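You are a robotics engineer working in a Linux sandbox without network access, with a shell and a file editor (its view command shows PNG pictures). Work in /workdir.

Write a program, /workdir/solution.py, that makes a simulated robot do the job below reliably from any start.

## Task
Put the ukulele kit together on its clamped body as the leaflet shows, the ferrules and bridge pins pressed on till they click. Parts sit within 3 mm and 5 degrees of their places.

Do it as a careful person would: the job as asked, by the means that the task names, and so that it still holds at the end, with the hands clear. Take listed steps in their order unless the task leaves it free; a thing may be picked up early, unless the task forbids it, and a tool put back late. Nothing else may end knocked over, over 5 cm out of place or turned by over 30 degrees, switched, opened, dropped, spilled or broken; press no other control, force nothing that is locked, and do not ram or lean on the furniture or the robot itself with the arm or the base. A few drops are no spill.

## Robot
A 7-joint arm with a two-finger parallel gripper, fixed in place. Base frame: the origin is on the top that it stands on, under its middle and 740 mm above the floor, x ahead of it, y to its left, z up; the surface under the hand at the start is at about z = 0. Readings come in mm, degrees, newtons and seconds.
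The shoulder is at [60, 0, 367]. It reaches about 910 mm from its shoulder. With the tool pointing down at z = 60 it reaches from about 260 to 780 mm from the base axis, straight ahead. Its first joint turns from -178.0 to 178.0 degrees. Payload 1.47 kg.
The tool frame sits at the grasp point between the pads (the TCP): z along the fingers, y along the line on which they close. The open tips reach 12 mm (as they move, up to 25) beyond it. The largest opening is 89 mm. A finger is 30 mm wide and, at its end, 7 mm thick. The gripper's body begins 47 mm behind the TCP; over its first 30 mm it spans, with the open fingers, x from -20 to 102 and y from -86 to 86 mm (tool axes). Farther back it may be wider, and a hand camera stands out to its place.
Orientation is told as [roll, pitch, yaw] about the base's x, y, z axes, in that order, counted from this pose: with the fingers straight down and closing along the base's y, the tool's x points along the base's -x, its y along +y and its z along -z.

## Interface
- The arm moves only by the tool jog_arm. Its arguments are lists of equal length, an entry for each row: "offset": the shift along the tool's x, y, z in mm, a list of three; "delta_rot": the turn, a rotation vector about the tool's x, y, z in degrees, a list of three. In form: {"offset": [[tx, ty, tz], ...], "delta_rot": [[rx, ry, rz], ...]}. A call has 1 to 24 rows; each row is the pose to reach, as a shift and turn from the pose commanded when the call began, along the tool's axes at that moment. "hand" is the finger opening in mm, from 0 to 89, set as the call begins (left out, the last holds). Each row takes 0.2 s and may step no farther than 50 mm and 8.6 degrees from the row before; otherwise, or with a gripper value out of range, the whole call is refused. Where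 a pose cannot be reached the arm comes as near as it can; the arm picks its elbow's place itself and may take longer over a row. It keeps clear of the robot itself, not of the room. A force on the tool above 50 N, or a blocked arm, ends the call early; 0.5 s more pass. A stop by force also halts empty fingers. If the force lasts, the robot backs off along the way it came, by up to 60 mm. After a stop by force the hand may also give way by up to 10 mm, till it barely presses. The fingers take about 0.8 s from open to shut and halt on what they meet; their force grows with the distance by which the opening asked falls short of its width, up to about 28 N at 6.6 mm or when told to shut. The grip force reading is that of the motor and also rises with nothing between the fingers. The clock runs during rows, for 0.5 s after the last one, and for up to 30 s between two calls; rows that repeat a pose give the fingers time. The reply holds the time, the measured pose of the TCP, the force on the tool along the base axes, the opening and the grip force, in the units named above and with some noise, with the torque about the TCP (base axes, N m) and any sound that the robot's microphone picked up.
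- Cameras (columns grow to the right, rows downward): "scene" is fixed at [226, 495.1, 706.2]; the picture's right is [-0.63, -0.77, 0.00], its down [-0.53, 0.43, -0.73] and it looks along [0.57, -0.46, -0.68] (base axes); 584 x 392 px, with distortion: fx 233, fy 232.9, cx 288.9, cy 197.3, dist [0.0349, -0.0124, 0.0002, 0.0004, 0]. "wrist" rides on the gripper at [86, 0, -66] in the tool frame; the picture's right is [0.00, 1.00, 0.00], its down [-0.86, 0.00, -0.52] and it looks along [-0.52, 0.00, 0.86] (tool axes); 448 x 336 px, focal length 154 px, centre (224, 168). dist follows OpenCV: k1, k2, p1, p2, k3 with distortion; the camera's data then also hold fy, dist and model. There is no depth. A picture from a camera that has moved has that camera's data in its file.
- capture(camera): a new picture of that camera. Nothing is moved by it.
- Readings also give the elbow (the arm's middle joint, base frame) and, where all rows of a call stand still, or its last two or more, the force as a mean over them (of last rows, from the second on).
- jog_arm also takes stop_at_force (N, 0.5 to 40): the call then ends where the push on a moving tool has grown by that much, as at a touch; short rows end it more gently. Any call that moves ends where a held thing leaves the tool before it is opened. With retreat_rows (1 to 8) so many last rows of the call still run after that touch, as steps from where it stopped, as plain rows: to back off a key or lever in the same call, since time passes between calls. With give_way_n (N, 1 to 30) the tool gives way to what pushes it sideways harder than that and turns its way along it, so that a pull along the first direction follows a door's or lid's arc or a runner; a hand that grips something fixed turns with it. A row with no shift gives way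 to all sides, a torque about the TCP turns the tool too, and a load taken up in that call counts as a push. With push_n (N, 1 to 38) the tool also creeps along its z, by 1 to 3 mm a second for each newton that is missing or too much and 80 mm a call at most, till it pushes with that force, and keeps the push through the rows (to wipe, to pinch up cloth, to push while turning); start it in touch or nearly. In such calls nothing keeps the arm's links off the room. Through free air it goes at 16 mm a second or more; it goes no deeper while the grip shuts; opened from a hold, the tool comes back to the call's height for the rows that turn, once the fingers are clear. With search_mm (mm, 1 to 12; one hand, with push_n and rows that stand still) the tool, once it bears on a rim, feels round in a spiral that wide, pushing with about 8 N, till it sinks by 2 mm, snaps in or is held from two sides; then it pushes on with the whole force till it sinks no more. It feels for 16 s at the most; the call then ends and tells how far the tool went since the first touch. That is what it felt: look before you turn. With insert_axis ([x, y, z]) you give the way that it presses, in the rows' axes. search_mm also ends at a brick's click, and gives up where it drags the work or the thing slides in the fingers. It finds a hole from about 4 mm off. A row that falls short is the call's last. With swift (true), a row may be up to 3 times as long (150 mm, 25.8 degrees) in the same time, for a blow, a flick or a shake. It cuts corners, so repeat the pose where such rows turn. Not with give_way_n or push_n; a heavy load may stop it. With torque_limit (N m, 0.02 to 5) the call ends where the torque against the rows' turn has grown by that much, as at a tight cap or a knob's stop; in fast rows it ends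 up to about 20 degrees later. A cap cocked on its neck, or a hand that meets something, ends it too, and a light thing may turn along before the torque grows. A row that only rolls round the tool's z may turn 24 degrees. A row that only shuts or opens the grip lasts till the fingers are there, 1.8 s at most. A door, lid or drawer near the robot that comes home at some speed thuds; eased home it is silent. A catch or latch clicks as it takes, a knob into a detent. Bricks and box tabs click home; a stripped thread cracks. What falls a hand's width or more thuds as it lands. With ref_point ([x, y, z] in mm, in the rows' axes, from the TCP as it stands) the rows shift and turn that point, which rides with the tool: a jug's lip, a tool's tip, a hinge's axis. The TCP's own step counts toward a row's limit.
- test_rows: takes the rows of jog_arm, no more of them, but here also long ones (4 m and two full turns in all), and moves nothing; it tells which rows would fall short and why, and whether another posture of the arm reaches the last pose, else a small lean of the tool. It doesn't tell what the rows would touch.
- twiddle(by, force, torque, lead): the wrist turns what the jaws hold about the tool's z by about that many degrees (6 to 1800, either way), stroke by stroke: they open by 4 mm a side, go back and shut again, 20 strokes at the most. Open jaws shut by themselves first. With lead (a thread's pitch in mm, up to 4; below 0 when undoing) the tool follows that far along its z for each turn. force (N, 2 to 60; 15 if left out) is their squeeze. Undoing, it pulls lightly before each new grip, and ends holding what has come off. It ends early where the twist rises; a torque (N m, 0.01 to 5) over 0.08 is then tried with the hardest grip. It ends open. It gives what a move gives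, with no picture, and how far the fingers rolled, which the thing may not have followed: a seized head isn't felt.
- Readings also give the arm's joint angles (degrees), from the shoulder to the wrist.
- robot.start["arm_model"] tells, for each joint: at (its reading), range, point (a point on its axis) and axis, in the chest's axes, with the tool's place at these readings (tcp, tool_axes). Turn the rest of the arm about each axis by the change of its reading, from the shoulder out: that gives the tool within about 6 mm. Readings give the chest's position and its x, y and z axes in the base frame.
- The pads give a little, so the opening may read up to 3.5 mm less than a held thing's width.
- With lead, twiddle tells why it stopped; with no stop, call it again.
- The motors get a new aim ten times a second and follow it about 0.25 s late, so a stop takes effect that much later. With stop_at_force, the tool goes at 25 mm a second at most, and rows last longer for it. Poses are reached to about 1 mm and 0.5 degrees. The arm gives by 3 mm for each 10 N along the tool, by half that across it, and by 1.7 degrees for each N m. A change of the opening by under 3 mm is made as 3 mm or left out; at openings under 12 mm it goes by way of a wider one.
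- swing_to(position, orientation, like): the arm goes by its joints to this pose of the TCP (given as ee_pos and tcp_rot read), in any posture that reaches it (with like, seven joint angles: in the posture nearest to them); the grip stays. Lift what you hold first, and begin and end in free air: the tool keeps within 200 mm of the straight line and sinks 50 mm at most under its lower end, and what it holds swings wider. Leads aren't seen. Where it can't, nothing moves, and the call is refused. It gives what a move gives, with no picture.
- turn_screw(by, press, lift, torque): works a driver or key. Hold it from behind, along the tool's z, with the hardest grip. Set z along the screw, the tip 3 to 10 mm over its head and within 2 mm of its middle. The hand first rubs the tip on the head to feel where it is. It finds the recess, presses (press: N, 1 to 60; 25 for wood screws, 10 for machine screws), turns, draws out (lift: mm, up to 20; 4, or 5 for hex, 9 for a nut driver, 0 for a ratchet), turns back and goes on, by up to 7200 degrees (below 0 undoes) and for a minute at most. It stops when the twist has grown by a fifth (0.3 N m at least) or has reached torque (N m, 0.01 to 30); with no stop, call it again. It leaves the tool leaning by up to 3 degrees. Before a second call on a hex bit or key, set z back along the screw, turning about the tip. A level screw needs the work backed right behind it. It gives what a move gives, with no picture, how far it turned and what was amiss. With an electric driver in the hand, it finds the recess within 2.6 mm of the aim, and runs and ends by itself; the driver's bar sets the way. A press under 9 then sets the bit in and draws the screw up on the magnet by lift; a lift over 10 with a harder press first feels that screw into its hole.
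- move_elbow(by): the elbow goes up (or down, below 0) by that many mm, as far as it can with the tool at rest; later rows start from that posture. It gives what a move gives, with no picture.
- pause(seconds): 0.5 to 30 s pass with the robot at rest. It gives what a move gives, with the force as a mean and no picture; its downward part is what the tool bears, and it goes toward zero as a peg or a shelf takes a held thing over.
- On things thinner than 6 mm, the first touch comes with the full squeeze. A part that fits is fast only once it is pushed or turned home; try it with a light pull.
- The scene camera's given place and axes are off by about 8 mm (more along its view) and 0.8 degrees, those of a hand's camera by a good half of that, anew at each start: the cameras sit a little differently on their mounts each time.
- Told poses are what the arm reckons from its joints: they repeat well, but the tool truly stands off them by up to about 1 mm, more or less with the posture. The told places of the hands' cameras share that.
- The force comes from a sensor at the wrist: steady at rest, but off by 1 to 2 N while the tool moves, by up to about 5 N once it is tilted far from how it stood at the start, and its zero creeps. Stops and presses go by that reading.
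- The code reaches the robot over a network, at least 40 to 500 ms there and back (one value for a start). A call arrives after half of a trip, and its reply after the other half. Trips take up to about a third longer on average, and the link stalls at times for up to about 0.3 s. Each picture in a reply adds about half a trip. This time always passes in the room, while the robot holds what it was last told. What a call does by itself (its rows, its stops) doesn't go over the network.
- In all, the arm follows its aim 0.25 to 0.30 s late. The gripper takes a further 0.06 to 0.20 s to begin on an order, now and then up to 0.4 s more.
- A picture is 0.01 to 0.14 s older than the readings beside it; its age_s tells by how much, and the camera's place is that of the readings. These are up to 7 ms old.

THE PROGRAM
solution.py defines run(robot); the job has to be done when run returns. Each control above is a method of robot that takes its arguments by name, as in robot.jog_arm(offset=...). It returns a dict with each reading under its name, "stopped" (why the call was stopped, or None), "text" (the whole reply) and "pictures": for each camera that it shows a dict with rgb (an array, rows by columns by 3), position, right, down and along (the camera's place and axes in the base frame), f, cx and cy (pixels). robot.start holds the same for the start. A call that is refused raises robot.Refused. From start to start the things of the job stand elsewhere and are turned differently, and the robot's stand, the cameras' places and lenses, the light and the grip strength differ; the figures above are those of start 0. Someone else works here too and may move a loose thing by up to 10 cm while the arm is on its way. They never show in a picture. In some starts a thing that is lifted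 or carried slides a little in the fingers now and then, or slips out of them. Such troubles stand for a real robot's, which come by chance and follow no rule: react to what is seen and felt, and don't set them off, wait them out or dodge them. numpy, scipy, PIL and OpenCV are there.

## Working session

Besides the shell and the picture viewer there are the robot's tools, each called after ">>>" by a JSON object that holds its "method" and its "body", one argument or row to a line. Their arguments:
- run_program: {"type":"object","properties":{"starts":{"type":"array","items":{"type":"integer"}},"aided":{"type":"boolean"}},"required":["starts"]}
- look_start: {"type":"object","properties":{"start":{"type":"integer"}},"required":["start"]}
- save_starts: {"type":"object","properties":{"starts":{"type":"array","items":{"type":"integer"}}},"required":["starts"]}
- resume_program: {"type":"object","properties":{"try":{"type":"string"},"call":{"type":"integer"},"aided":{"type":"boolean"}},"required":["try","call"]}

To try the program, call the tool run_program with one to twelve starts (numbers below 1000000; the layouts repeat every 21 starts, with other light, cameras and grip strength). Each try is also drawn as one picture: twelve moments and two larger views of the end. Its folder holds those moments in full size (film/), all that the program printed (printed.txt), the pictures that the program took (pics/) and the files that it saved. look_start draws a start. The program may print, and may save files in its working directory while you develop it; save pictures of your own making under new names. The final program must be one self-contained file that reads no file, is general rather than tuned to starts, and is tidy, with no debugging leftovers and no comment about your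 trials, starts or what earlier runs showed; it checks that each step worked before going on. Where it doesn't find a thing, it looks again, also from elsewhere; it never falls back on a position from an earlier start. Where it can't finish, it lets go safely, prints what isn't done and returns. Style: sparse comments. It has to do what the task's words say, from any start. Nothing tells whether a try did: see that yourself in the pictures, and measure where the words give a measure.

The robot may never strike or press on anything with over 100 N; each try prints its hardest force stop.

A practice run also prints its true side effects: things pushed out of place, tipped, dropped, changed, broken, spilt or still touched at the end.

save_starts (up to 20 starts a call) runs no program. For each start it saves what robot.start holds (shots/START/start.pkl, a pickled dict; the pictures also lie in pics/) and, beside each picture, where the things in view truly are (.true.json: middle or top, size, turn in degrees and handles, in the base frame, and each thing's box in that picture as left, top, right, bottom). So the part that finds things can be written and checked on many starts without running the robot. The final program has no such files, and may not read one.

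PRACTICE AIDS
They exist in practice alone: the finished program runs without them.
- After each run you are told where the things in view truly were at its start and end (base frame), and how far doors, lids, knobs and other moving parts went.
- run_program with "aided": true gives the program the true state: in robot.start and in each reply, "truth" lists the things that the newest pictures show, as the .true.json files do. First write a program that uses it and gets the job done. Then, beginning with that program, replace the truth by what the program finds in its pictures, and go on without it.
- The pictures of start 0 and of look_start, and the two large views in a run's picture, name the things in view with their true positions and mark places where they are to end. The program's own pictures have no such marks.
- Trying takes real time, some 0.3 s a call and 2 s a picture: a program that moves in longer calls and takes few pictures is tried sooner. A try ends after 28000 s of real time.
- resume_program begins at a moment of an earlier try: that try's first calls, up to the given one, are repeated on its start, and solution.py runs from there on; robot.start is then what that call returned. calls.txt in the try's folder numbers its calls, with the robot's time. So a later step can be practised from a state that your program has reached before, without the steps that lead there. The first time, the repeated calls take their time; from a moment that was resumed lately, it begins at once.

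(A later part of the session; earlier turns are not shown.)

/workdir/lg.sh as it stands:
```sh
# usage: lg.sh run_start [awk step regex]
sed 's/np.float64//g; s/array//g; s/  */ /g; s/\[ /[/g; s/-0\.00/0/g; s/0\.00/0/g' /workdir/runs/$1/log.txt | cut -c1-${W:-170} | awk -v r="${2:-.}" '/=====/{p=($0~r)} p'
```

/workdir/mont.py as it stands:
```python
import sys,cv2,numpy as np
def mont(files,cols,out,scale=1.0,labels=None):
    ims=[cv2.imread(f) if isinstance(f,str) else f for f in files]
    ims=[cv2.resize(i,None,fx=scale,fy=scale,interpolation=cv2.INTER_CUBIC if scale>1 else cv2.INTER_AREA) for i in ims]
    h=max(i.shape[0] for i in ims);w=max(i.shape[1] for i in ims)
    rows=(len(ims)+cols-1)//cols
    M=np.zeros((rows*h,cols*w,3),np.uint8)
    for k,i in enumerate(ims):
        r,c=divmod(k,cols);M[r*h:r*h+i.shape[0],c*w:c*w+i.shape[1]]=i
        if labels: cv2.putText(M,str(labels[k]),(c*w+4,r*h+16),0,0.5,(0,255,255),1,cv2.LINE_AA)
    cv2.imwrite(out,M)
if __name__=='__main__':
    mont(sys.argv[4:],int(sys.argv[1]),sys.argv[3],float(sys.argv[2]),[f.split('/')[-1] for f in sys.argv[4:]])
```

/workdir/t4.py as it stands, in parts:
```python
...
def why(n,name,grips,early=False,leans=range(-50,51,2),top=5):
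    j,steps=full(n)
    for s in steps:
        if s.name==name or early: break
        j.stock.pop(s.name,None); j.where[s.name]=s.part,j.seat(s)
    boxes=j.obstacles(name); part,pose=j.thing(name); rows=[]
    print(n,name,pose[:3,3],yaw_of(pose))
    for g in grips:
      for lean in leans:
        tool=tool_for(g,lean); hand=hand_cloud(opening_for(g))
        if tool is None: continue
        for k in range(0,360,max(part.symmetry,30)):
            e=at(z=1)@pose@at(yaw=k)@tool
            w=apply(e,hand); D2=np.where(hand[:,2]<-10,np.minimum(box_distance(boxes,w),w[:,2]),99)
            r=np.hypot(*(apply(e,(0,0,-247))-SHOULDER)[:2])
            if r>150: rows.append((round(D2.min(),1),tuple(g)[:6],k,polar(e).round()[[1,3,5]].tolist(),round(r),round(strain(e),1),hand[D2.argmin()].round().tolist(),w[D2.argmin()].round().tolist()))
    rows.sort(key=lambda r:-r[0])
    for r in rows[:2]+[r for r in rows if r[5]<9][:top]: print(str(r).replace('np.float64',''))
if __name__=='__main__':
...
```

```bash
cd /workdir; W=170 sh lg.sh 040_start17 '= (fretboard|rosette|bridge) [0-9]+\.' | grep -v 'slide\|straighten' | head -120; grep 'calibrated\|leaflet' runs/040_start17/log.txt
```

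```text
===== fretboard 729.1
spot fretboard ((1.63), ([332.21, 76.87, 17.76]), -137, 0)
choose 2.22 (-8.6, 0, 5.1, 180, 40, 0, 0, None) 0 [17.00 292.00 38.00 206.00 0 4.00] [-12.00 284.00 91.00 237.00 0 4.00] 
source 0.82 0.64 690 [-0.65 1.08 -0.73 0 0 -0.01] [333.42 76.52 17.03]
at [-0.09 -0.61 0.81 -0.02 0 0.23] [-0.30 -0.20 0]
closed 40.0 27.9 [-0.40 0.20 0.10]
DEV drop carry [348.00 11.40 130.30]
TROUBLE it slipped out of the fingers
face 1.57 True False 0.68 545 [337.08 19.61 8.77] -136 14.43
face 1.21 False False 0.75 224 [307.89 -6.93 13.93] 46 22.74
TROUBLE the fretboard cannot be reached
face 1.29 False False 0.77 119 [339.40 26.65 4.71] 46 14.42
TROUBLE the fretboard cannot be reached
face 1.46 True False 0.84 415 [331.37 24.05 11.45] -136 16.27
drag [-14.51 -13.77 0] [7.00 269.00 52.00 113.00 0 -10] [331.37 24.05 11.45]
face 1.33 True False 0.69 415 [322.62 15.24 6.80] -135 0.0
face 1.03 False False 0.55 266 [291.61 -15.43 6.99] 43 0.0
face 1.01 False False 0.45 280 [297.65 -16.05 13.99] -136 0.0
face 1.08 False False 0.58 196 [353.59 40.22 11.20] -134 6.51
drag [-14.20 -14.08 0] [3.00 254.00 48.00 197.00 0 -10] [322.62 15.24 6.80]
 !! short ((3.882678611888818), (0.5186090372857254)) [-5.7, 10.2, 3.9, 165.6, -17.0, 14.6, -5.1] [-3.80 6.90 -2.60]
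face 1.4 False False 0.56 195 [325.19 13.21 5.24] 46 0.0
face 1.28 False False 0.39 283 [298.29 -14.66 13.45] -136 0.0
face 1.21 False False 0.44 249 [283.72 -20.83 3.01] -133 0.0
face 1.07 False False 0.47 252 [340.84 23.55 71.45] 45 17.87
TROUBLE the fretboard was not found
face 1.3 True False 0.71 588 [321.76 15.29 5.48] -135 0.0
face 1.25 True False 0.7 614 [330.11 18.92 11.83] -136 0.0
face 1.12 False False 0.43 290 [356.84 46.75 7.28] 46 0.0
face 1.1 False False 0.62 297 [300.79 -13.34 19.21] 46 6.79
face 1.24 False False 0.46 315 [334.94 24.57 62.92] 44 23.89
face 1.16 False False 0.58 308 [357.65 48.80 22.80] -136 0.0
drag [14.23 14.06 0] [2.00 257.00 46.00 238.00 0 -10] [321.76 15.29 5.48]
 !! short ((5.199232695360759), (0.653350359649624)) [0.0, 12.8, 3.0, 160.7, -36.6, 15.3, -21.2] [-6.00 3.50 -4.10]
face 1.46 False False 0.66 206 [334.85 22.91 6.29] 46 5.27
face 1.28 False False 0.58 291 [304.40 -10.74 14.75] 46 3.95
face 1.02 False False 0.43 307 [326.47 -7.24 67.04] -132 5.78
face 1.02 False False 0.51 297 [358.25 39.93 16.08] 42 0.0
TROUBLE the fretboard was not found
face 1.37 False False 0.65 301 [337.22 26.05 8.61] 46 5.8
face 1.22 False False 0.45 309 [324.81 5.90 21.67] 46 0.0
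face 1.07 False False 0.46 297 [355.71 46.39 7.01] 46 0.0
face 1.06 False False 0.48 295 [358.70 42.09 12.74] -136 0.0
face 1.22 False False 0.51 316 [325.34 8.24 15.79] 42 0.0
face 0.97 False False 0.59 292 [304.66 -10.65 15.46] 46 4.03
TROUBLE the fretboard was not found
FAILED fretboard the fretboard was not found
===== rosette 1821.6
spot rosette ((1.88), ([440.53, 200.33, 11.49]), -127, 0)
choose 0.01 (0, 0, 5.2, 0, 53.8, 0, 0, None) 60 [28.00 430 28.00 86.00 0 0] [-44.00 238.00 88.00 89.00 0 0] 
source 0.91 0.76 120 [0.04 -0.25 -0.10 0 0 0] [440.32 200.20 11.38]
at [-0.29 -0.10 0.11 0.40 0.20 0.05] [-1.20 -0.10 -0.30]
closed 54.0 27.9 [-1.40 0 -0.30]
DEV drop carry [281.10 -145.80 127.60]
TROUBLE it slipped out of the fingers
face 1.01 False False 0.51 233 [235.45 -165.11 75.59] -139 7.1
face 0.92 True False 0.35 62 [228.80 -75.99 11.99] -141 0.0
face 0.82 True False 0.58 64 [170.27 -137.75 26.32] -141 6.69
face 0.8 True False 0.39 120 [292.25 -147.17 74.95] -141 0.0
face 1.01 True False 0.4 110 [276.63 -28.63 5.65] -143 0.0
face 0.86 True False 0.33 108 [370.57 108.61 13.14] -137 0.0
face 0.77 True False 0.33 120 [405.61 112.04 76.02] -133 0.0
face 0.6 True False 0.38 84 [328.94 226.32 7.14] -131 0.0
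face 0.59 True False 0.29 120 [345.69 72.12 15.66] -135 0.0
face 1.02 True False 0.28 120 [370.83 132.11 75.45] -133 0.0
face 0.81 True False 1.0 1 [470.63 97.98 11.61] -150 0.0
TROUBLE the rosette cannot be reached
face 1.04 True False 0.43 120 [227.27 -164.21 82.48] -130 20.68
face 0.93 True False 0.0 0 [217.33 -86.35 13.37] -131 0.0
face 1.05 True False 0.32 78 [330.94 -141.60 15.67] -121 12.01
face 0.82 True False 0.0 0 [473.06 94.37 8.98] -123 0.0
face 0.62 True False 0.37 120 [487.64 82.01 81.36] -120 27.78
face 0.59 True False 0.28 120 [374.26 101.71 78.02] -142 0.0
face 0.82 True False 0.42 19 [474.18 92.67 22.71] -147 0.0
face 0.79 True False 0.44 107 [372.95 104.74 15.03] -149 26.77
TROUBLE the rosette was not found
face 1.07 False False 0.45 252 [229.01 -162.31 76.73] -141 8.69
face 0.89 True False 0.0 0 [216.76 -86.85 11.39] -130 0.0
face 0.83 True False 0.27 120 [337.97 -140.97 22.73] -135 0.0
face 1.04 True False 0.39 49 [82.96 -227.83 11.56] -129 0.0
face 0.97 True False 0.45 78 [315.88 -153.92 31.03] -149 0.0
face 0.89 True False 0.37 83 [228.09 -78.27 31.30] -132 8.6
face 0.82 True False 0.37 114 [368.22 115.91 10.95] -138 15.29
face 0.8 True False 0.38 120 [478.60 73.44 91.82] -142 40.08
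face 0.74 True False 0.5 2 [471.98 95.83 10.51] -141 0.0
face 0.98 True False 0.33 120 [374.65 135.20 76.17] -138 31.35
face 0.71 True False 0.0 7 [471.54 91.97 22.46] -146 0.0
TROUBLE the rosette was not found
face 1.05 True False 0.46 120 [228.14 -163.47 80.98] -148 19.83
face 0.86 True False 0.31 115 [335.34 -144.57 39.63] -141 13.97
face 0.84 True False 0.0 0 [216.03 -86.67 11.50] -127 0.0
face 1.07 True False 0.25 102 [329.37 -144.11 18.80] -146 0.0
face 0.8 True False 0.32 120 [368.48 214.05 84.45] -138 24.14
face 0.78 True False 0.28 113 [333.26 223.44 13.82] -140 0.0
face 0.74 True False 0.33 120 [411.79 47.70 76.88] -122 0.0
face 0.71 True False 0.37 120 [401.00 112.33 78.53] -134 0.0
face 0.9 True False 0.53 15 [465.98 95.68 22.61] -127 0.0
face 0.86 True False 0.29 115 [362.15 118.19 10.14] -123 0.0
face 0.82 True False 0.42 74 [494.47 73.50 12.99] -124 0.0
TROUBLE the rosette was not found
FAILED rosette the rosette was not found
===== bridge 2858.4
spot bridge ((1.75), ([318.70, 214.79, 8.90]), -40, 0)
choose 0.03 (0, 0, 7.5, 90, 29.5, 0, 0, None) 0 [40 336.00 27.00 190 0 0] [-68.00 259.00 93.00 203.00 0 0] 
source 0.96 0.86 354 [0.24 -0.39 0.21 0 0 -0.12] [318.64 214.34 9.10]
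at [0.34 0.31 0.62 -0.10 0 0.21] [-2.00 -0.20 -0.10]
closed 29.3 27.6 [-1.90 0 0.20]
DEV drop carry [270 -184.20 131.90]
TROUBLE it slipped out of the fingers
face 1.45 True False 0.9 338 [269.58 -176.90 75.16] -110 0.0
choose 0.01 (0, 0, 7.5, 90, 29.5, 0, 0, None) 0 [-40 274.00 93.00 201.00 0 0] [-68.00 259.00 93.00 203.00 0 0] 
source 0.86 0.73 366 [0.32 -0.21 -0.14 0 0 0.05] [269.27 -177.12 75.02]
at [0.68 0.05 -8.97 0.30 0 0.16] [-1.50 -0.40 1.00]
TROUBLE the fingers could not get down to the bridge
face 1.57 True False 0.95 348 [269.15 -177.07 75.16] -110 0.0
choose 2.01 (0, 0, 7.5, 90, 29.5, 0, 0, None) 0 [-40 274.00 93.00 201.00 0 0] [-68.00 259.00 93.00 203.00 0 0] 
source 0.87 0.76 366 [0.01 0.52 0.07 0 0 0.07] [269.64 -177.26 75.22]
at [0.55 -0.15 -8.96 -0.10 0.30 0.13] [-1.40 -0.40 0.70]
TROUBLE the fingers could not get down to the bridge
face 1.59 True False 0.93 348 [269.18 -176.99 75.23] -109 0.0
calibrated 0.99 [ 1.28 -0.30 -0.30  0.07 -0.52  0.20] [ 231.86 -164.37   65.85] -134.92
leaflet 0.99 161 [-57.35 213.33 -64.96   0.16  -0.03   5.14]awk: warning: escape sequence `\.' treated as plain `.'
```

View /workdir/runs/040_start17/film.png

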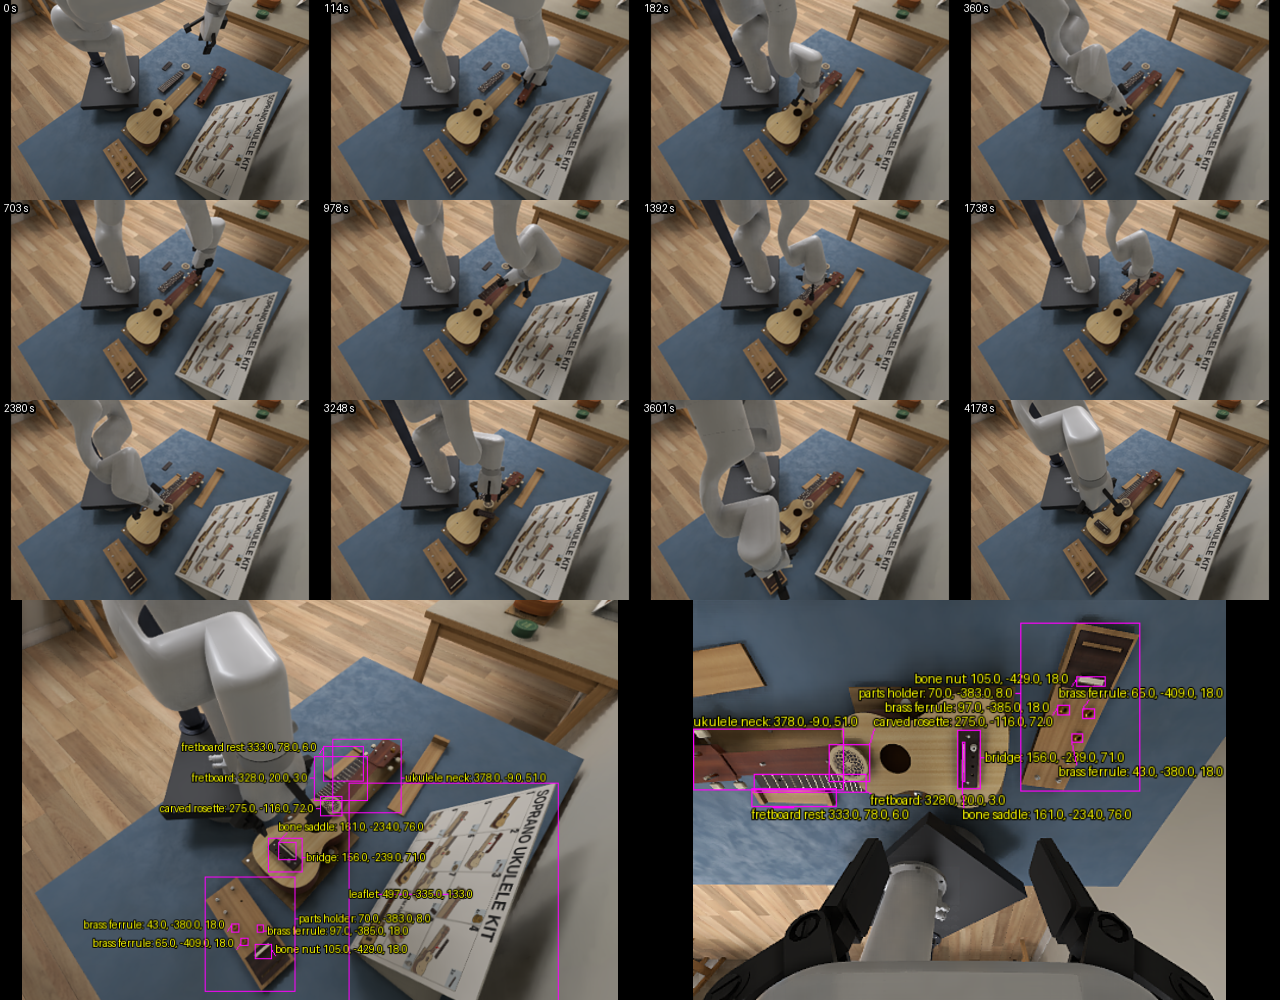

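```bash
cd /workdir; grep -n '!!' runs/040_start17/log.txt | grep -i 'force\|block' | cut -c1-220; echo; grep -n '!!' runs/040_start15/log.txt | grep -i 'force\|block' | cut -c1-220; echo;  grep -n '!!' runs/040_start12/log.txt | grep -i 'force\|block' | cut -c1-220; W=170 sh lg.sh 040_start17 '= bridge [0-9]+[.]' | grep -v 'slide\|straighten' | tail -n +16 | head -40
```

```text
391:  !! 3654.9 [] stopped in row 1: the force on the tool passed its limit at 50 N (the  0.0 [168.3, -398.8, 27.6]

243:  !! 1345.8 [] stopped in row 3: the force on the tool passed its limit at 56 N (the  54.0 [302.9, -94.4, 88.6]
244:  !! 1346.8 [] the force on the tool passed its limit at 50 N (the readings are from  54.0 [302.8, -94.4, 88.7]

406:  !! 2932.9 [] the force on the tool passed its limit at 52 N (the readings are from  17.6 [256.8, -24.6, 59.3]
source 0.87 0.76 366 [0.01 0.52 0.07 0 0 0.07] [269.64 -177.26 75.22]
at [0.55 -0.15 -8.96 -0.10 0.30 0.13] [-1.40 -0.40 0.70]
TROUBLE the fingers could not get down to the bridge
face 1.59 True False 0.93 348 [269.18 -176.99 75.23] -109 0.0
choose 3.01 (0, 0, 7.5, 0, 84, 0, 3, None) 0 [-40 274.00 82.00 111.00 0 0] [-68.00 259.00 81.00 113.00 0 0] 
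drag [16.49 -11.32 0] [-40 274.00 114.00 100 0 0] [269.18 -176.99 75.23]
face 1.59 True False 0.93 348 [272.97 -179.07 75.22] -110 0.0
choose 0.01 (0, 0, 7.5, 90, 29.5, 0, 0, None) 0 [-40 278.00 93.00 200 0 0] [-68.00 259.00 93.00 203.00 0 0] 
source 0.89 0.82 366 [-0.17 -0.02 -0.21 0 0 0.13] [273.01 -178.91 75.01]
at [0.66 0.07 -9.08 -0.10 0.10 0.05] [-1.90 -0.50 0.60]
TROUBLE the fingers could not get down to the bridge
face 1.65 True False 0.94 348 [272.90 -178.70 75.36] -110 0.0
choose 2.01 (0, 0, 7.5, 90, 29.5, 0, 0, None) 0 [-40 278.00 93.00 200 0 0] [-68.00 259.00 93.00 203.00 0 0] 
source 0.89 0.79 366 [0.06 0.51 -0.32 0 0 0.12] [273.36 -178.93 75.04]
at [0.82 1.26 -5.45 0 0.20 0.01] [-2.40 -1.20 1.20]
TROUBLE the fingers could not get down to the bridge
face 1.64 True False 0.93 348 [272.73 -179.49 75.38] -110 0.0
choose 3.01 (0, 0, 7.5, 0, 84, 0, 3, None) 0 [-40 278.00 82.00 110 0 0] [-68.00 259.00 81.00 113.00 0 0] 
drag [18.79 -6.85 0] [-40 278.00 114.00 100 0 0] [272.73 -179.49 75.38]
face 1.62 True False 0.92 338 [274.78 -179.58 74.81] -110 0.0
choose 0.01 (0, 0, 7.5, 90, 29.5, 0, 0, None) 0 [-40 280 93.00 199.00 0 0] [-68.00 259.00 93.00 203.00 0 0] 
source 0.91 0.69 366 [0.29 -0.09 0.66 0 0 0.09] [274.60 -179.82 75.47]
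at [0.15 -0.18 -0.42 0.10 0.50 0.05] [-2.00 -2.00 3.20]
closed 29.3 28.0 [-1.80 -0.50 -0.20]
in hand 0.83 151 [0.68 -0.11 -0.11 0.06 -0.13 0.12]
in hand 0.83 151 [-0.03 -0.02 -0.36 0.19 0.17 -0.02]
socket 0.9 475 [0.05 0.05 0.09] [0.23 -0.15 0.51 -0.02 0.05 -0.02]
settled [0 0] [0.19 0.50 0.20 -0.15 0.06 -0.06]
down [-0.52 -0.06 2.50 -0.15 0.06 -0.06] [0.28 0.28 0.10]
down [-0.37 0.22 -0.20 -0.15 0.06 -0.06] [0.21 -0.21 0.30]
 push 1.2 0.1 [0 -0.20] [-1.70 2.10 11.40] 0.0
press 6 0.0 -0.41
in place bridge 0.89 141 [-0.39 -0.43 0.07 0 0 0.14] 0
```

```bash
cd /workdir; f() { sed -n "$2" runs/$1/log.txt | sed 's/np.float64//g; s/array//g; s/  */ /g; s/\[ /[/g; s/-0\.00/0/g; s/0\.00/0/g' | cut -c1-190; echo ------; }; f 040_start15 225,256p; f 040_start17 380,396p; f 040_start12 392,412p
```

```text
face 1.51 False False 0.74 245 [564.68 352.32 16.44] -130 0.0
choose 5.69 (0, 0, 11, 0, 53.8, -11, 0, (-33, 65)) 240 [35.00 616.00 32.00 255.00 0 -33.00] True 
source 0.66 0.41 177 [1.01 0.41 1.24 0 0 0] [563.95 353.13 17.68]
at [0.48 -0.34 0.78 0.08 0.10 -0.04] [-1.60 -0.50 -2.70]
closed 54.0 26.8 [-1.60 -0.50 -2.60]
 straighten 40 [97.00 96.00 -71.00 67.00 22.00 82.00 108.00] [70 70 -14.00 66.00 -39.00 87.00 138.00]
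put down [41.00 562.00 27.00 79.00 0 65.00] [490.85 357.10 26.63]
face 1.5 True False 0.91 106 [517.38 313.66 11.38] -135 0.0
choose 0.02 (0, 0, 5.2, 0, 53.8, 0, 0, None) 60 [34.00 555.00 28.00 57.00 0 0] [-21.00 260 87.00 66.00 0 0] 
source 0.92 0.83 106 [-0.32 -0.05 0.15 0 0 0] [517.32 313.98 11.52]
at [-0.21 -0.49 0.35 -0.10 -0.10 0.01] [0.30 -1.00 -0.50]
closed 54.0 26.5 [0.20 -1.00 -0.40]
in hand 0.79 52 [-0.82 -0.21 0 0.32 1.73 -0.32]
in hand 0.87 52 [0.05 0.08 0 0.25 0.59 -0.26]
socket 0.99 266 [0.11 0.07 0.10] [0.07 0.08 0.07 0.06 -0.06 0.01]
gauge -0.66 [-0.30 -0.90 0.50]
settled [0 0] [-0.13 -0.04 -0.29 -0.25 0.14 0.04]
down [-0.39 0.59 2.88 0.71 -1.29 -0.59] [4.61 -12.63 29.81]
 !! 1345.8 [] stopped in row 3: the force on the tool passed its limit at 56 N (the 54.0 [302.9, -94.4, 88.6]
 !! 1346.8 [] the force on the tool passed its limit at 50 N (the readings are from 54.0 [302.8, -94.4, 88.7]
down [-0.30 0.51 2.87 0.69 -1.89 -0.68] [0.92 -1.20 1.20]
down [-0.27 0.51 2.77 0.69 -1.99 -0.68] [0.21 -0.92 0.70]
 straighten 40 [5.00 -21.00 -33.00 171.00 -23.00 28.00 129.00] [-22.00 -18.00 0 171.00 1.00 27.00 113.00]
 push 1.2 0.0 [0 0] [-0.70 0.50 3.50] 0.0
 push 2.25 0.0 [-0.10 0] [0.30 0.60 5.20] 0.0
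 push 2.85 0.0 [-0.10 0] [-0.70 0.70 8.30] 0.0
press 6 0.0 0.11
in place rosette 1.0 26 [0.12 -0.33 -0.06 -0.01 0 0] -1.09
===== bridge 1376.8
spot bridge ((1.83), ([501.53, 268.96, 9.26]), -72, 0)
choose 0.03 (0, 0, 7.5, 90, 29.5, 0, 0, None) 0 [31.00 517.00 27.00 167.00 0 0] [-45.00 238.00 92.00 180 0 0] 
source 0.99 0.84 349 [-0.43 0.15 -0.59 0 0 -0.02] [501.53 269.42 8.68]
------
item 0.98 250 0.98 [-0.25 0 0 -0.02 0.01 0.04]
at [0.02 -0.19 0.58 0.20 -0.20 -0.11] [-1.80 -0.30 -0.20]
closed 54.0 27.6 [-2.00 -0.50 0.10]
DEV drop carry [140.50 -413.10 137.90]
TROUBLE it slipped out of the fingers
sightings [142.97 -419.98 0] [[193.0, -400.0, 4.0], [143.0, -396.0, 4.0], [147.0, -404.0, 4.0], [-5.0, -296.0, 16.0], [11.0, -284.0, 16.0]]
make out [167.57 -397.78 4.00] 0.74 (False, False, ([167.57, -397.78, 3.02]), -87) [('bone saddle', [168.0, -398.0, 2.0], -152.0, 90)]
choose 1.19 (0, 0, (2.6), 90, (12.0), 0, 1.0, None) 0 [-75.00 412.00 26.00 258.00 0 0] True 
source 0.98 0.91 348 [0.30 -0.26 0.02 0 0 0.01] [167.33 -398.10 3.04]
at [0.67 0.14 -0.26 0 -0.40 -0.37] [-2.00 -0.50 -0.10]
floor 0.02 [-1.80 -0.50 0.40]
 !! 3654.9 [] stopped in row 1: the force on the tool passed its limit at 50 N (the 0.0 [168.3, -398.8, 27.6]
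closed 0.0 21.6 [-2.10 -0.70 3.40]
TROUBLE the fingers did not get hold of the saddle
sightings [167.33 -398.10 3.04] [[167.0, -398.0, 4.0]]
make out [167.66 -392.76 4.00] 0.75 (False, False, ([167.66, -392.76, 3.03]), 94) [('bone saddle', [168.0, -393.0, 2.0], -86.0, 90)]
choose 3.2 (0, 0, (2.6), 270, (12.0), 0, 1.0, None) 0 [-75.00 407.00 26.00 259.00 0 0] True 
------
 straighten 20 [-80 28.00 46.00 137.00 -26.00 37.00 -133.00] [-35.00 19.00 4.00 138.00 8.00 34.00 -158.00]
make out [341.11 -156.97 44.27] 0.37 (False, True, ([341.11, -156.97, 58.78]), 8) []
sightings [39.37 -252.22 0] [[147.0, -356.0, 20.0], [159.0, -340.0, 20.0], [169.0, -326.0, 20.0], [-117.0, -428.0, 4.0], [-137.0, -412.0, 4.0]]
 straighten 0 [-18.00 14.00 -46.00 163.00 -25.00 0 83.00] [-20 14.00 -45.00 163.00 -31.00 0 88.00]
 straighten 0 [-103.00 -23.00 -40 162.00 15.00 52.00 50] [-109.00 -21.00 -33.00 162.00 19.00 52.00 47.00]
sightings [39.37 -252.22 0] [[-61.0, -492.0, 4.0], [133.0, -370.0, 20.0], [233.0, -58.0, 44.0], [261.0, -32.0, 13.0], [225.0, -66.0, 44.0]]
 straighten 0 [-145.00 22.00 44.00 155.00 -26.00 8.00 -58.00] [-114.00 15.00 26.00 154.00 28.00 9.00 -98.00]
 straighten 0 [-33.00 -19.00 41.00 174.00 11.00 24.00 104.00] [-14.00 -16.00 15.00 174.00 -10 24.00 118.00]
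 straighten 0 [-32.00 4.00 35.00 171.00 -58.00 17.00 160] [29.00 3.00 -24.00 172.00 -50 14.00 154.00]
 straighten 307.67 [37.00 -47.00 -41.00 134.00 -6.00 105.00 51.00] [-10 -32.00 -9.00 134.00 8.00 105.00 24.00]
make out [236.71 -56.98 44.27] 0.5 (False, False, ([240.89, -58.65, 48.42]), -22) []
choose 12.42 (-6, 0, 7.9, 180, 8.3, 11.75, 0, None) 0 [-14.00 180 68.00 120 0 52.00] True slant
choose 12.28 ((-4.5), 0, (7.9), 180, (8.3), 0, 0.0, None) 0 [-13.00 179.00 68.00 119.00 0 52.00] True 
 straighten 0 [15.00 -21.00 50 172.00 -23.00 62.00 150] [23.00 -18.00 40 172.00 -27.00 64.00 154.00]
 !! 2932.9 [] the force on the tool passed its limit at 52 N (the readings are from 17.6 [256.8, -24.6, 59.3]
 straighten 20 [120 8.00 -71.00 173.00 -50 48.00 169.00] [84.00 19.00 -62.00 174.00 8.00 11.00 86.00]
source 0.68 0.14 60 [0.05 0.49 0 0 0 7.53] [236.31 -50.48 48.42]
at [-0.26 0.43 0.42 0.23 0.30 -0.10] [-0.80 0.10 -0.20]
floor -0.53 [-0.80 0.20 0.50]
closed 0.0 21.2 [-1.00 -0.20 -0.30]
TROUBLE the fingers did not get hold of the bridge pin 1
------
```

```bash
cd /workdir; cat src/p3_vision.py
```

```text
# ---------------------------------------------------------------- seeing

def camera_pose(picture):
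    pose = at(*picture["position"])
    u, _, vt = np.linalg.svd(np.array([picture["right"], picture["down"], picture["along"]]).T)
    pose[:3, :3] = u @ vt
    return pose


class View:
    """A picture with its camera's pose and the things that are known to block its sight."""

    def __init__(self, picture, correction=np.eye(4)):
        self.rgb = picture["rgb"].astype(np.float32)
        self.light = (self.rgb / 255) ** 2.2
        self.focal = picture["f"]
        self.centre = np.array([picture["cx"], picture["cy"]]) - 0.5
        self.distortion = picture.get("dist", (0, 0))
        self.size = np.array(self.rgb.shape[1::-1])
        self.told = camera_pose(picture)
        self.pose = self.told @ correction
        self.tool, self.hand, self.blockers, self.tones = None, [], [], {}

    def pixels(self, local):
        flat = local[..., :2] / np.maximum(local[..., 2:], 1)
        r2 = np.minimum((flat ** 2).sum(-1, keepdims=True), 4)
        return flat * (1 + self.distortion[0] * r2 + self.distortion[1] * r2 ** 2) * self.focal + self.centre

    def sees(self, points, margin=3):
        local = apply(inv(self.pose), points)
        uv = self.pixels(local)
        seen = (local[:, 2] > 15) & (uv >= margin).all(1) & (uv <= self.size - 1 - margin).all(1)
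        seen[seen] = ~hidden_by(self.blockers, self.pose[:3, 3], points[seen])
        return seen

    def sample(self, image, points):
        uv = self.pixels(apply(inv(self.pose), points)).astype(np.float32)
        grid = uv.reshape(-1, uv.shape[-2], 2)
        out = cv2.remap(image, grid[..., 0], grid[..., 1], cv2.INTER_LINEAR, borderMode=cv2.BORDER_REPLICATE)
        return out.reshape(*uv.shape[:-1], -1)

    def tone(self, name):
        """How much each pixel looks like that material, by its colour relative to the table top."""
        if name not in self.tones:
            log = np.log(cv2.GaussianBlur(self.rgb, (0, 0), 0.6) + 4)
            hues = np.dstack([log[..., 0] - log[..., 2], log[..., 0] - log[..., 1], log.mean(2)])
            lit = hues[hues[..., 2] > min(3.6, np.median(hues[..., 2]) - 0.01)]
            table = lit[lit[:, 0] < np.percentile(lit[:, 0], 3) + 0.15]
            self.tones[name] = tone_map(hues - np.median(table, axis=0).astype(np.float32), name)
        return self.tones[name]

    def trace(self, group, pose):
        """The visible samples: their points, what lies beyond, their pixels and outward normals in the picture."""
        camera = inv(pose) @ self.pose
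        point, along = group["point"], group["along"]
        sight = unit(camera[:3, 3] - point)
        face, wall = (sight * group["face"]).sum(1) > 0, (sight * group["wall"]).sum(1) > 0
        flank = unit(np.cross(along, sight)) * group["radius"][:, None]
        is_round = group["radius"] != 0
        outward = np.where(is_round[:, None], flank, np.where(face[:, None], group["wall"], group["face"]))
        point = point + flank
        use = (is_round | np.where(group["rim"], face, face != wall)) & self.sees(apply(pose, point), 5)
        point, along, outward, beyond = point[use], along[use], outward[use], group["beyond"][use]
        uv, ahead, beside = (self.pixels(apply(inv(camera), point + 0.1 * way)) for way in (0, along, outward))
        normal = unit(ahead - uv)[:, ::-1] * (-1, 1)
        return point, beyond, uv, normal * np.sign(((beside - uv) * normal).sum(1))[:, None]

    def contrast(self, group, pose, tone):
        """How much more of the tone there is just inside the model's outline than just outside."""
        _, beyond, uv, normal = self.trace(group, pose)
        uv, normal = uv[beyond == EITHER], normal[beyond == EITHER]
        if len(uv) < 10:
            return np.nan
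        inside, outside = (map_coordinates(self.tone(tone), (uv + way * normal).T[::-1], order=1) for way in (-2, 2))
        return np.mean(inside - outside)

    def match(self, group, pose, reach):
        """Finds the picture's edge beside each visible sample; errors are in pixels, outwards."""
        point, beyond, uv, normal = self.trace(group, pose)
        if not len(point):
            return None
        camera, tangent = inv(pose) @ self.pose, normal[:, ::-1] * (-1, 1)
        local = apply(inv(camera), point)
        steps = np.arange(-reach - 2, reach + 2.01, 0.25)
        profile = 0
        for aside in (-0.7, 0, 0.7):
            grid = ((uv + aside * tangent)[:, None] + normal[:, None] * steps[:, None]).astype(np.float32)
            profile = profile + cv2.remap(self.light, grid[..., 0], grid[..., 1], cv2.INTER_CUBIC,
                                          borderMode=cv2.BORDER_REPLICATE) / 3
        fall = -4 * gaussian_filter1d(255 * np.maximum(profile, 0) ** (1 / 2.2), 2.4, axis=1, order=1)
        strength = np.linalg.norm(fall, axis=2)
        peak = np.zeros(strength.shape, bool)
        peak[:, 1:-1] = (strength[:, 1:-1] >= strength[:, 2:]) & (strength[:, 1:-1] > strength[:, :-2])
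        merit = strength * peak * (fall.sum(2) * beyond[:, None] >= 0) * (np.abs(steps) <= reach + 0.25)
        rows = np.arange(len(uv))
        best = (merit * np.exp(-0.85 * (steps / reach) ** 2)).argmax(1)

        # Blur mixes light, not grey levels, so the edge is placed in linear light.
        slope = np.linalg.norm(gaussian_filter1d(profile, 2.4, axis=1, order=1), axis=2)
        near = np.abs(np.arange(len(steps)) - best[:, None]) <= 3
        top = np.clip((slope * near).argmax(1), 1, len(steps) - 2)
        a, b, c = (slope[rows, top + k] for k in (-1, 0, 1))
        error = steps[top] + 0.25 * np.clip(0.5 * (a - c) / np.minimum(a - 2 * b + c, -1e-9), -1, 1)

        pull = np.c_[normal, -(normal * local[:, :2]).sum(1) / local[:, 2]] * self.focal / local[:, 2:]
        contrast = merit[rows, best]
        return Match(error, contrast ** 2 / (contrast ** 2 + 30), np.sign(fall[rows, best].sum(1)),
                     point, pull @ camera[:3, :3].T, -np.c_[pull, np.radians(np.cross(local, pull))])

    def support(self, group, pose, tolerance=0.8):
        """The number of visible samples, and how many of them lie on an edge."""
        found = self.match(group, pose, 2)
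        if found is None:
            return 0, 0
        return len(found.error), int(((np.abs(found.error) < tolerance) & (found.weight > 0.35)).sum())


Match = namedtuple("Match", "error weight sign point pull camera_pull")
Fit = namedtuple("Fit", "pose share close count doubt correction")

LEVEL, ON_TABLE, ASKEW = (3, 3, 0.05, 0.05, 0.05, 10), (8, 8, 1.0, 0.1, 0.1, 5), (8, 8, 8, 5, 5, 5)
FINE, WIDE = (3, 2, 1.5, 1.5), (8, 6, 4, 3, 2, 1.5, 1.5)


def refine(group, views, guess, spread=ON_TABLE, reaches=FINE, pivot=(0, 0, 0), calibrate=False):
    """Fits an edge model to the views. spread is the guess's uncertainty along and about its own axes.

    The arm's reckoning drifts as it moves, so the result holds where the last view was taken.
    With calibrate, the camera's offset on its mount is fitted too.
    """
    apart = [50 if calibrate else gap(view.told, views[-1].told)[0] for view in views]
    slack = np.outer(np.clip(apart, 0.1, 200), (0.005,) * 3 + (0.001,) * 3)
    mount = (5,) * 3 + (0.5,) * 3 if calibrate else (1e-3,) * 6
    prior = np.r_[spread, 0.15, mount, slack.ravel()] ** -2.0
    state, normal = np.zeros(len(prior)), np.diag(prior)
    pivot = np.array(pivot, float)
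    poses = [view.pose for view in views]

    def posed():
        for k, view in enumerate(views):
            view.pose = poses[k] @ twist(state[7:13] + state[13 + 6 * k:19 + 6 * k])
        return guess @ at(*pivot) @ twist(state) @ at(*-pivot)

    for reach in reaches:
        pose, rows, errors, weights = posed(), [], [], []
        for k, view in enumerate(views):
            found = view.match(group, pose, reach)
            if found is not None:
                row = np.zeros((len(found.error), len(prior)))
                row[:, :7] = np.c_[found.pull, np.radians(np.cross(found.point - pivot, found.pull)), found.sign]
                row[:, 7:13] = row[:, 13 + 6 * k:19 + 6 * k] = found.camera_pull
                rows.append(row)
                errors.append(found.error - found.sign * state[6])
                weights.append(found.weight / 0.4 ** 2)
        if not rows:
            break
        rows, errors, weights = np.concatenate(rows), np.concatenate(errors), np.concatenate(weights)
        step = np.zeros(len(prior))
        for scale in reach / np.array([1, 2, 3, 4, 5]):
            weighted = rows.T * (weights / (1 + ((errors - rows @ step) / scale) ** 2))
            normal = weighted @ rows + np.diag(prior)
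            step = np.linalg.solve(normal, weighted @ errors - prior * state)
        state += step
    pose = posed()
    count, good = np.sum([view.support(group, pose) for view in views], axis=0)
    close = support(group, views, pose, 0.4)
    for view, original in zip(views, poses):
        view.pose = original
    return Fit(pose, good / max(count, 1), close, count, np.sqrt(np.diag(np.linalg.inv(normal)))[:6], twist(state[7:13]))


def support(group, views, pose, tolerance=0.8):
    count, good = np.sum([view.support(group, pose, tolerance) for view in views], axis=0)
    return good / max(count, 1)


def measure(part, views, guess, reaches=FINE, pivot=(0, 0, 0)):
    """Fits a part that most likely lies level, but may lie askew."""
    small = part.name in FALLEN
    fit = refine(part.edges, views, level_about(guess, pivot), LEVEL if small else ON_TABLE, reaches, pivot)
    if fit.share < 0.85 and not small:
        other = refine(part.edges, views, guess, ASKEW, reaches[:2] + reaches, pivot)
        rise = np.ptp(np.array(part.outline) @ other.pose[2, :2])
        if other.share > fit.share + 0.06 and rise > 5.5 and other.pose[2, 3] > depth_of(part) - 3:
            return other
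    return fit._replace(pose=level_about(fit.pose, pivot))


def tone_map(colours, tone):
    warm, red, bright = np.moveaxis(colours, -1, 0)
    thing, mahogany = ramp(warm, 0.1, 0.35), ramp(red, 0.5, 0.68)
    if tone == "mahogany":
        return mahogany
    if tone == "rosewood":
        return ramp(warm, 0.2, 0.42) * ramp(warm, 0.95, 0.75) * (0.5 + 0.5 * ramp(bright, 0.1, -0.3))
    if tone == "spruce":
        return 0.5 * ramp(warm - red, 0.1, 0.45) * (1 - mahogany) + 0.5 * ramp(bright, -0.6, 0.4)
    if tone == "maple":
        return thing * (1 - mahogany) * (0.5 + 0.5 * ramp(bright, -0.6, -0.1))
    if tone == "beech":
        return 0.5 * thing + 0.5 * ramp(warm, 0.6, 0.9) * (1 - mahogany)
    if tone == "carving":
        return ramp(cv2.GaussianBlur(np.abs(bright - cv2.GaussianBlur(bright, (0, 0), 2)), (0, 0), 1), 0.02, 0.1)
    if tone == "brass":
        return ramp(warm - red, 0.6, 0.9)
    # Where wood borders on the table top, their blend has the colour of bone.
    near = np.ones((5, 5), np.uint8)
    blend = ramp(cv2.dilate(warm, near), 0.6, 0.75) * ramp(cv2.erode(warm, near), 0.2, 0.08)
    return ramp(warm, 0.08, 0.2) * ramp(warm, 0.7, 0.55) * ramp(bright, -0.3, 0.1) * (1 - blend)


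def top_view(views, tone, frame, half, cell):
    """The tone on the frame's plane, from whichever view sees each cell best; NaN where none does."""
    u, v = (np.arange(-h, h + 1e-6, cell) for h in half)
    ground = apply(frame, np.stack(np.meshgrid(u, v, [0.0]), -1)[:, :, 0])
    out, best = np.full(ground.shape[:2], np.nan, np.float32), np.full(ground.shape[:2], np.inf)
    for view in views:
        distance = np.linalg.norm(ground - view.pose[:3, 3], axis=2)
        better = view.sees(ground.reshape(-1, 3), 1).reshape(best.shape) & (distance < best)
        out[better] = view.sample(view.tone(tone), ground)[..., 0][better]
        best[better] = distance[better]
    return out


def candidates(part, views, frame, half, cell=2.0, count=4, margin=10.0):
    """Level poses on the frame's plane where the part's footprint stands out, best first."""
    tone = top_view(views, part.tone, frame, half, cell)
    known = ~np.isnan(tone)
    tone = np.where(known, tone, 0.3).astype(np.float32)
    outline = np.array(part.outline, float)
    middle = (outline.min(0) + outline.max(0)) / 2
    radii = np.linalg.norm(outline - middle, axis=1)
    size = int((radii.max() + margin) / cell) + 2
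    is_round = len(outline) > 8 and np.ptp(radii) < 1
    score, angle = np.full(tone.shape, -1.0, np.float32), np.zeros(tone.shape)
    for yaw in np.arange(0, 360, 360 if is_round else np.clip(np.degrees(2.5 * cell / radii.max()), 3, 15)):
        inside = np.zeros((2 * size + 1,) * 2, np.uint8)
        corners = (outline - middle) @ at(yaw=yaw)[:2, :2].T / cell + size
        cv2.fillPoly(inside, [np.round(corners * 16).astype(np.int32)], 1, shift=4)
        around = (cv2.distanceTransform(1 - inside, cv2.DIST_L2, 3) * cell <= margin) & (inside == 0)
        core = (cv2.distanceTransform(inside, cv2.DIST_L2, 3) * cell <= 2.5 * margin) & (inside == 1)
        response = cv2.filter2D(tone, -1, (core / core.sum() - around / around.sum()).astype(np.float32),
                                borderType=cv2.BORDER_REPLICATE)
        angle[response > score] = yaw
        score = np.maximum(score, response)
    found = []
    for _ in range(count):
        row, column = np.unravel_index(score.argmax(), score.shape)
        pose = frame @ at(column * cell - half[0], row * cell - half[1], 0, angle[row, column]) @ at(*-middle)
        found.append((float(score[row, column]), pose))
        cv2.circle(score, (int(column), int(row)), int(min(radii.max(), 40) / cell) + 1, -1.0, -1)
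    return found


def specks(tone, views, frame, half, cell=2.0):
    """How much a small thing of that tone stands out on the frame's plane, in all views that see the place."""
    scores = []
    for view in views:
        picture = top_view([view], tone, frame, half, cell)
        seen = (~np.isnan(picture)).astype(np.float32)
        core, around = (cv2.GaussianBlur(np.nan_to_num(picture), (0, 0), size / cell)
                        / (cv2.GaussianBlur(seen, (0, 0), size / cell) + 1e-6) for size in (2, 10))
        scores.append(np.where(seen > 0, core - around, np.inf))
    score = np.min(scores, axis=0) * np.where(np.isfinite(scores).sum(0) > 1, 1, 0.6)
    return np.where(np.isfinite(score), score, 0)


def carving_angle(view, pose):
    """How far the rosette's twelve petals are turned from the pose's x axis."""
    radii, angles = np.arange(8, 19.5, 0.5), np.radians(np.arange(0, 360, 2.0))
    points = radii[:, None, None] * np.c_[np.cos(angles), np.sin(angles), 0 * angles]
    grey = view.sample(view.rgb.mean(2), apply(pose, points))[..., 0]
    wave = np.cos(2 * np.pi * (radii - 10.7) / 7.5) @ grey @ np.exp(12j * angles)
    return np.degrees(np.angle(wave)) / 12
```

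```bash
cd /workdir; cat ol.py t17.py t21.py t14.py; grep -h -A6 'choose.*2\.6), \(90\|270\)' runs/03[5-9]_*/log.txt runs/040_*/log.txt | sed 's/np.float64//g' | grep 'choose.*2\.6), \(90\|270\)\|closed' | cut -c1-75 | head -60
```

```text
# offline helpers
import pickle,glob,sys
exec(''.join(open('/workdir/src/'+f+'.py').read() for f in 'p1_base p2_kit p2b_steps p3_vision p4_arm p5_job p6_job'.split()))
from mont import mont
np.set_printoptions(suppress=True,precision=2,linewidth=200)
HE={'005_start3':[-1.93,-2.5,1.63,.08,-.11,-.4],'004_start3':[-1.93,-2.5,1.63,.08,-.11,-.4],'006_start18':[1.06,1.43,-.77,-.05,-.03,.05]}
def old(run,pat):
    out=[]
    for f in sorted(glob.glob(f'/workdir/runs/{run}/{pat}.pkl')):
        x=pickle.load(open(f,'rb')); v=View(x['pic'],twist(HE[run])); v.name=f.split('/')[-1][:-4]
        T=at(*x['ee']); T[:3,:3]=Rotation.from_euler('xyz',x['rot'],degrees=True).as_matrix(); v.tool=T@DOWN
        v.blockers=moved(v.tool,grown(hand_boxes(89),1.5)); out.append(v)
    return out
def ortho(v,frame,xr,yr,s,ticks=0,gain=1):
    xs=np.arange(xr[0],xr[1],1/s);ys=np.arange(yr[1],yr[0],-1/s)
    g=apply(frame,np.stack(np.meshgrid(xs,ys,[0.]),-1)[:,:,0])
    uv=v.pixels(apply(inv(v.pose),g)).astype(np.float32)
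    im=cv2.remap(v.rgb[:,:,::-1].astype(np.uint8),uv[...,0],uv[...,1],cv2.INTER_CUBIC)
    if gain!=1: im=(255*(im/255.)**(1/gain)).astype(np.uint8)
    if ticks:
        for x in range(int(np.ceil(xr[0]/ticks))*ticks,int(xr[1]),ticks):
            for y in range(int(np.ceil(yr[0]/ticks))*ticks,int(yr[1]),ticks):
                cv2.circle(im,(int(round((x-xr[0])*s)),int(round((yr[1]-y)*s))),1,(0,255,0),-1)
    return im
def overlay(v,items,s=4,crop=None,gain=1):
    im=cv2.resize(v.rgb[:,:,::-1].astype(np.uint8),None,fx=s,fy=s,interpolation=cv2.INTER_CUBIC)
    if gain!=1: im=(255*(im/255.)**(1/gain)).astype(np.uint8)
    allp=[]
    for group,pose in items:
        m=v.match(group,pose,2)
        if m is None: continue
        uv=v.pixels(apply(inv(v.pose)@pose,m.point)); allp.append(uv)
        for p,e,w in zip(uv,m.error,m.weight):
            cv2.circle(im,tuple(int(round(c*16)) for c in (p+.5)*s-.5),16,(0,255,0) if abs(e)<.8 and w>.35 else (0,0,255),-1,cv2.LINE_AA,4)
    if crop is not None:
        if np.isscalar(crop): crop=(crop,crop)
        if len(crop)==2:
            a=np.concatenate(allp) if allp else np.array([[224,168]]); c=(a.min(0)+a.max(0))/2; crop=(c[0]-crop[0]/2,c[1]-crop[1]/2,*crop)
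        x,y,w,h=[int(k) for k in crop]; x=int(np.clip(x,0,448-w)); y=int(np.clip(y,0,336-h)); im=im[y*s:(y+h)*s,x*s:(x+w)*s]
    return im
def kept(run,name,k=-1):
    f=sorted(glob.glob(f'/workdir/runs/{run}/k*_{name}.pkl'))[k]; d=pickle.load(open(f,'rb')); vs=[]
    for x in d['views']:
        v=View.__new__(View); v.__dict__.update(x); v.rgb=v.rgb.astype(np.float32); v.light=(v.rgb/255)**2.2; v.tones={}; v.blockers=[Box(*b) for b in v.blockers]; v.hand=[Box(*b) for b in x.get('hand',[])]; vs.append(v)
    d['views']=vs; return d
def delta(a,b):
    d=inv(a)@b; return np.r_[d[:3,3],rotvec_of(d)]
def note(*a): print(*a)
def keep(*a,**k): pass

def truth_near(p): return None
DEV={}
def truth_neck(s): return None
# make_out over kept close views with truth
from ol import *
import ol,os,re
ol.note=lambda *a:None
NAMES={'saddle':(SADDLE,'bone saddle'),'nut':(NUT,'bone nut'),'bridgepin':(PIN,'bridge pin'),'ferrule':(FERRULE,'brass')}
def load(f):
    d=pickle.load(open(f,'rb')); vs=[]
    for x in d['views']:
        v=View.__new__(View); v.__dict__.update(x); v.rgb=v.rgb.astype(np.float32); v.light=(v.rgb/255)**2.2; v.tones={}; v.blockers=[Box(*b) for b in v.blockers]; v.hand=[Box(*b) for b in x.get('hand',[])]; vs.append(v)
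    d['views']=vs; return d
def bench():
    j=Job.__new__(Job); j.where={}; j.stock={}; j.blanks=[]; return j
def cases(kind,runs=('020','022','034','038')):
    seen=[]
    for f in sorted(glob.glob(f'runs/*/k*_small{kind}*.pkl')):
        if f[5:8] not in runs: continue
        d=load(f); key=(f.split('/')[1],*np.round(d['place']/6))
        if key in seen: continue
        seen.append(key)
        t=[x for x in d.get('truth') or [] if x[0].startswith(NAMES[kind][1]) and np.linalg.norm(np.array(x[1])-d['place'])<16]
        yield f,d,(t[0] if t else None)
if __name__=='__main__':
    kind=sys.argv[1]; part=NAMES[kind][0]; neg=[]
    for f,d,t in cases(kind):
        m,b=bench().make_out(kind,part,d['views'],d['place'])
        tag=f[5:].replace('_start',':').split('_')[0]
        if t is None:
            if m>0.3: print('   neg',tag,round(m,2),b[0] is part,b[1][:3,3].round())
            neg.append(m); continue
        if not b: print(tag,'none',t[1:]); continue
        c=apply(b[1],b[0].boxes[0].pose[:3,3])
        print(tag,round(m,2),'up' if b[0] is part else 'down',(c-t[1]).round(1),round(yaw_of(b[1])),t[1:])
    print('negatives',len(neg))
from t17 import *
ol.note=print
import t14
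cases=[('11','rosette',ROSETTE)]
import time
for s,n,part in cases:
    d=kept('038_start'+s,'large'+n,0); j=bench(); j.lifted={n}; j.screened=lambda v,n,m=0:v; j.where['body']=BODY,at()
    t=time.time(); c=d['centre']
    leads=[(merit - np.linalg.norm(apply(pose, middle_of(part))[:2] - c[:2]) / 800, lie, pose) for lie in [part] + [ON_EDGE] * (part is BRIDGE) for level in (0, 11, 67) for merit, pose in j.leads(lie, d['views'], c, (154,154), level + depth_of(lie))]
    print(s,n,round(time.time()-t))
    for m,lie,p in sorted(leads,key=lambda l:-l[0])[:4]: print('   ',round(m,2),lie is ON_EDGE,p[:3,3].round(),round(yaw_of(p)),round(tilt_of(p)))
from ol import *
import sys,time
class FakeArm:
    def can_reach(self,p,o): return True
def job(bodypose,done):
    j=Job.__new__(Job); j.where={}; j.stock={}; j.missed=[]; j.barred=[]; j.arm=FakeArm(); j.load=[]
    j.note_body(bodypose); j.where['leaflet']=LEAFLET,bodypose@at(-130,205,-65.7)
    for s in leaflet()[:done]: j.where[s.name]=s.part,j.pose_of(s.base)@s.seat
    return j
import ol; ol.note=lambda *a:None
if __name__=='__main__':
  body=at(303,-93,65.7,-135); j=job(body,2); rng=np.random.default_rng(0)
  lie=FALLEN['ferrule']
  for y in (63,56,50,47,34,28,21):
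    row=''
    for x in range(-380,-60,16):
        boxes=j.obstacles('x'); p=apply(body,(x,y,0)); floor=9 if box_distance(moved(body,JIG[:2]),np.array([[*p[:2],5]]))[0]<0 else 0
        if box_distance(boxes,np.array([[*p[:2],floor+7]]))[0]<5.5: row+='#'; continue
        j.where['x']=lie,at(*p[:2],floor+depth_of(lie),rng.uniform(0,360))
        c=j.choose('x',any_grips(lie)); row+='.' if c.cost<1e3 else 'X'
    print(f'{y:3d}',row,flush=True)
choose 3.4 (0, 0, (2.6), 90, (12.0), 11, 2.1, None) 0 [-67.00 651.00  36.00
closed 0.0 20.0 [ 0.00  0.30 -0.30]
choose 3.02 (0, 0, (2.6), 90, (12.0), 11, 2.4641, None) 0 [-54.00 256.00  9
closed 0.0 22.6 [-1.90  0.20  6.50]
choose 3.27 (0, 0, (2.6), 90, (12.0), 11, 2.4641, None) 0 [-51.00 364.00  2
closed 0.0 21.8 [ 0.40 -1.30  0.60]
choose 6.28 (0, 0, (2.6), 90, (12.0), 11, 2.4641, None) 0 [-52.00 356.00  2
closed 0.0 20.6 [ 0.10 -1.10 -0.20]
choose 2.96 (0, 0, (2.6), 90, (12.0), 11, 2.4641, None) 0 [-38.00 416.00  2
closed 0.0 20.8 [-0.50 -1.30  3.80]
choose 9.83 (0, 0, (2.6), 270, (12.0), 14, 4.8416, None) 0 [-39.00 419.00  
closed 0.0 20.4 [ 0.10 -1.10 -0.50]
choose 1.19 (0, 0, (2.6), 90, (12.0), 0, 1.0, None) 0 [-75.00 412.00  26.00
closed 0.0 21.6 [-2.10 -0.70  3.40]
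choose 3.2 (0, 0, (2.6), 270, (12.0), 0, 1.0, None) 0 [-75.00 407.00  26.00
closed 0.0 22.1 [-2.10  0.00  4.60]
choose 5.03 (0, 0, (2.6), 90, (12.0), 14, 4.8416, None) 0 [-73.00 419.00  2
choose 2.64 (0, 0, (2.6), 90, (12.0), 11, 2.4641, None) 0 [ -8.00 354.00  2
closed 11.9 28.2 [0.80 2.30 0.40]
```

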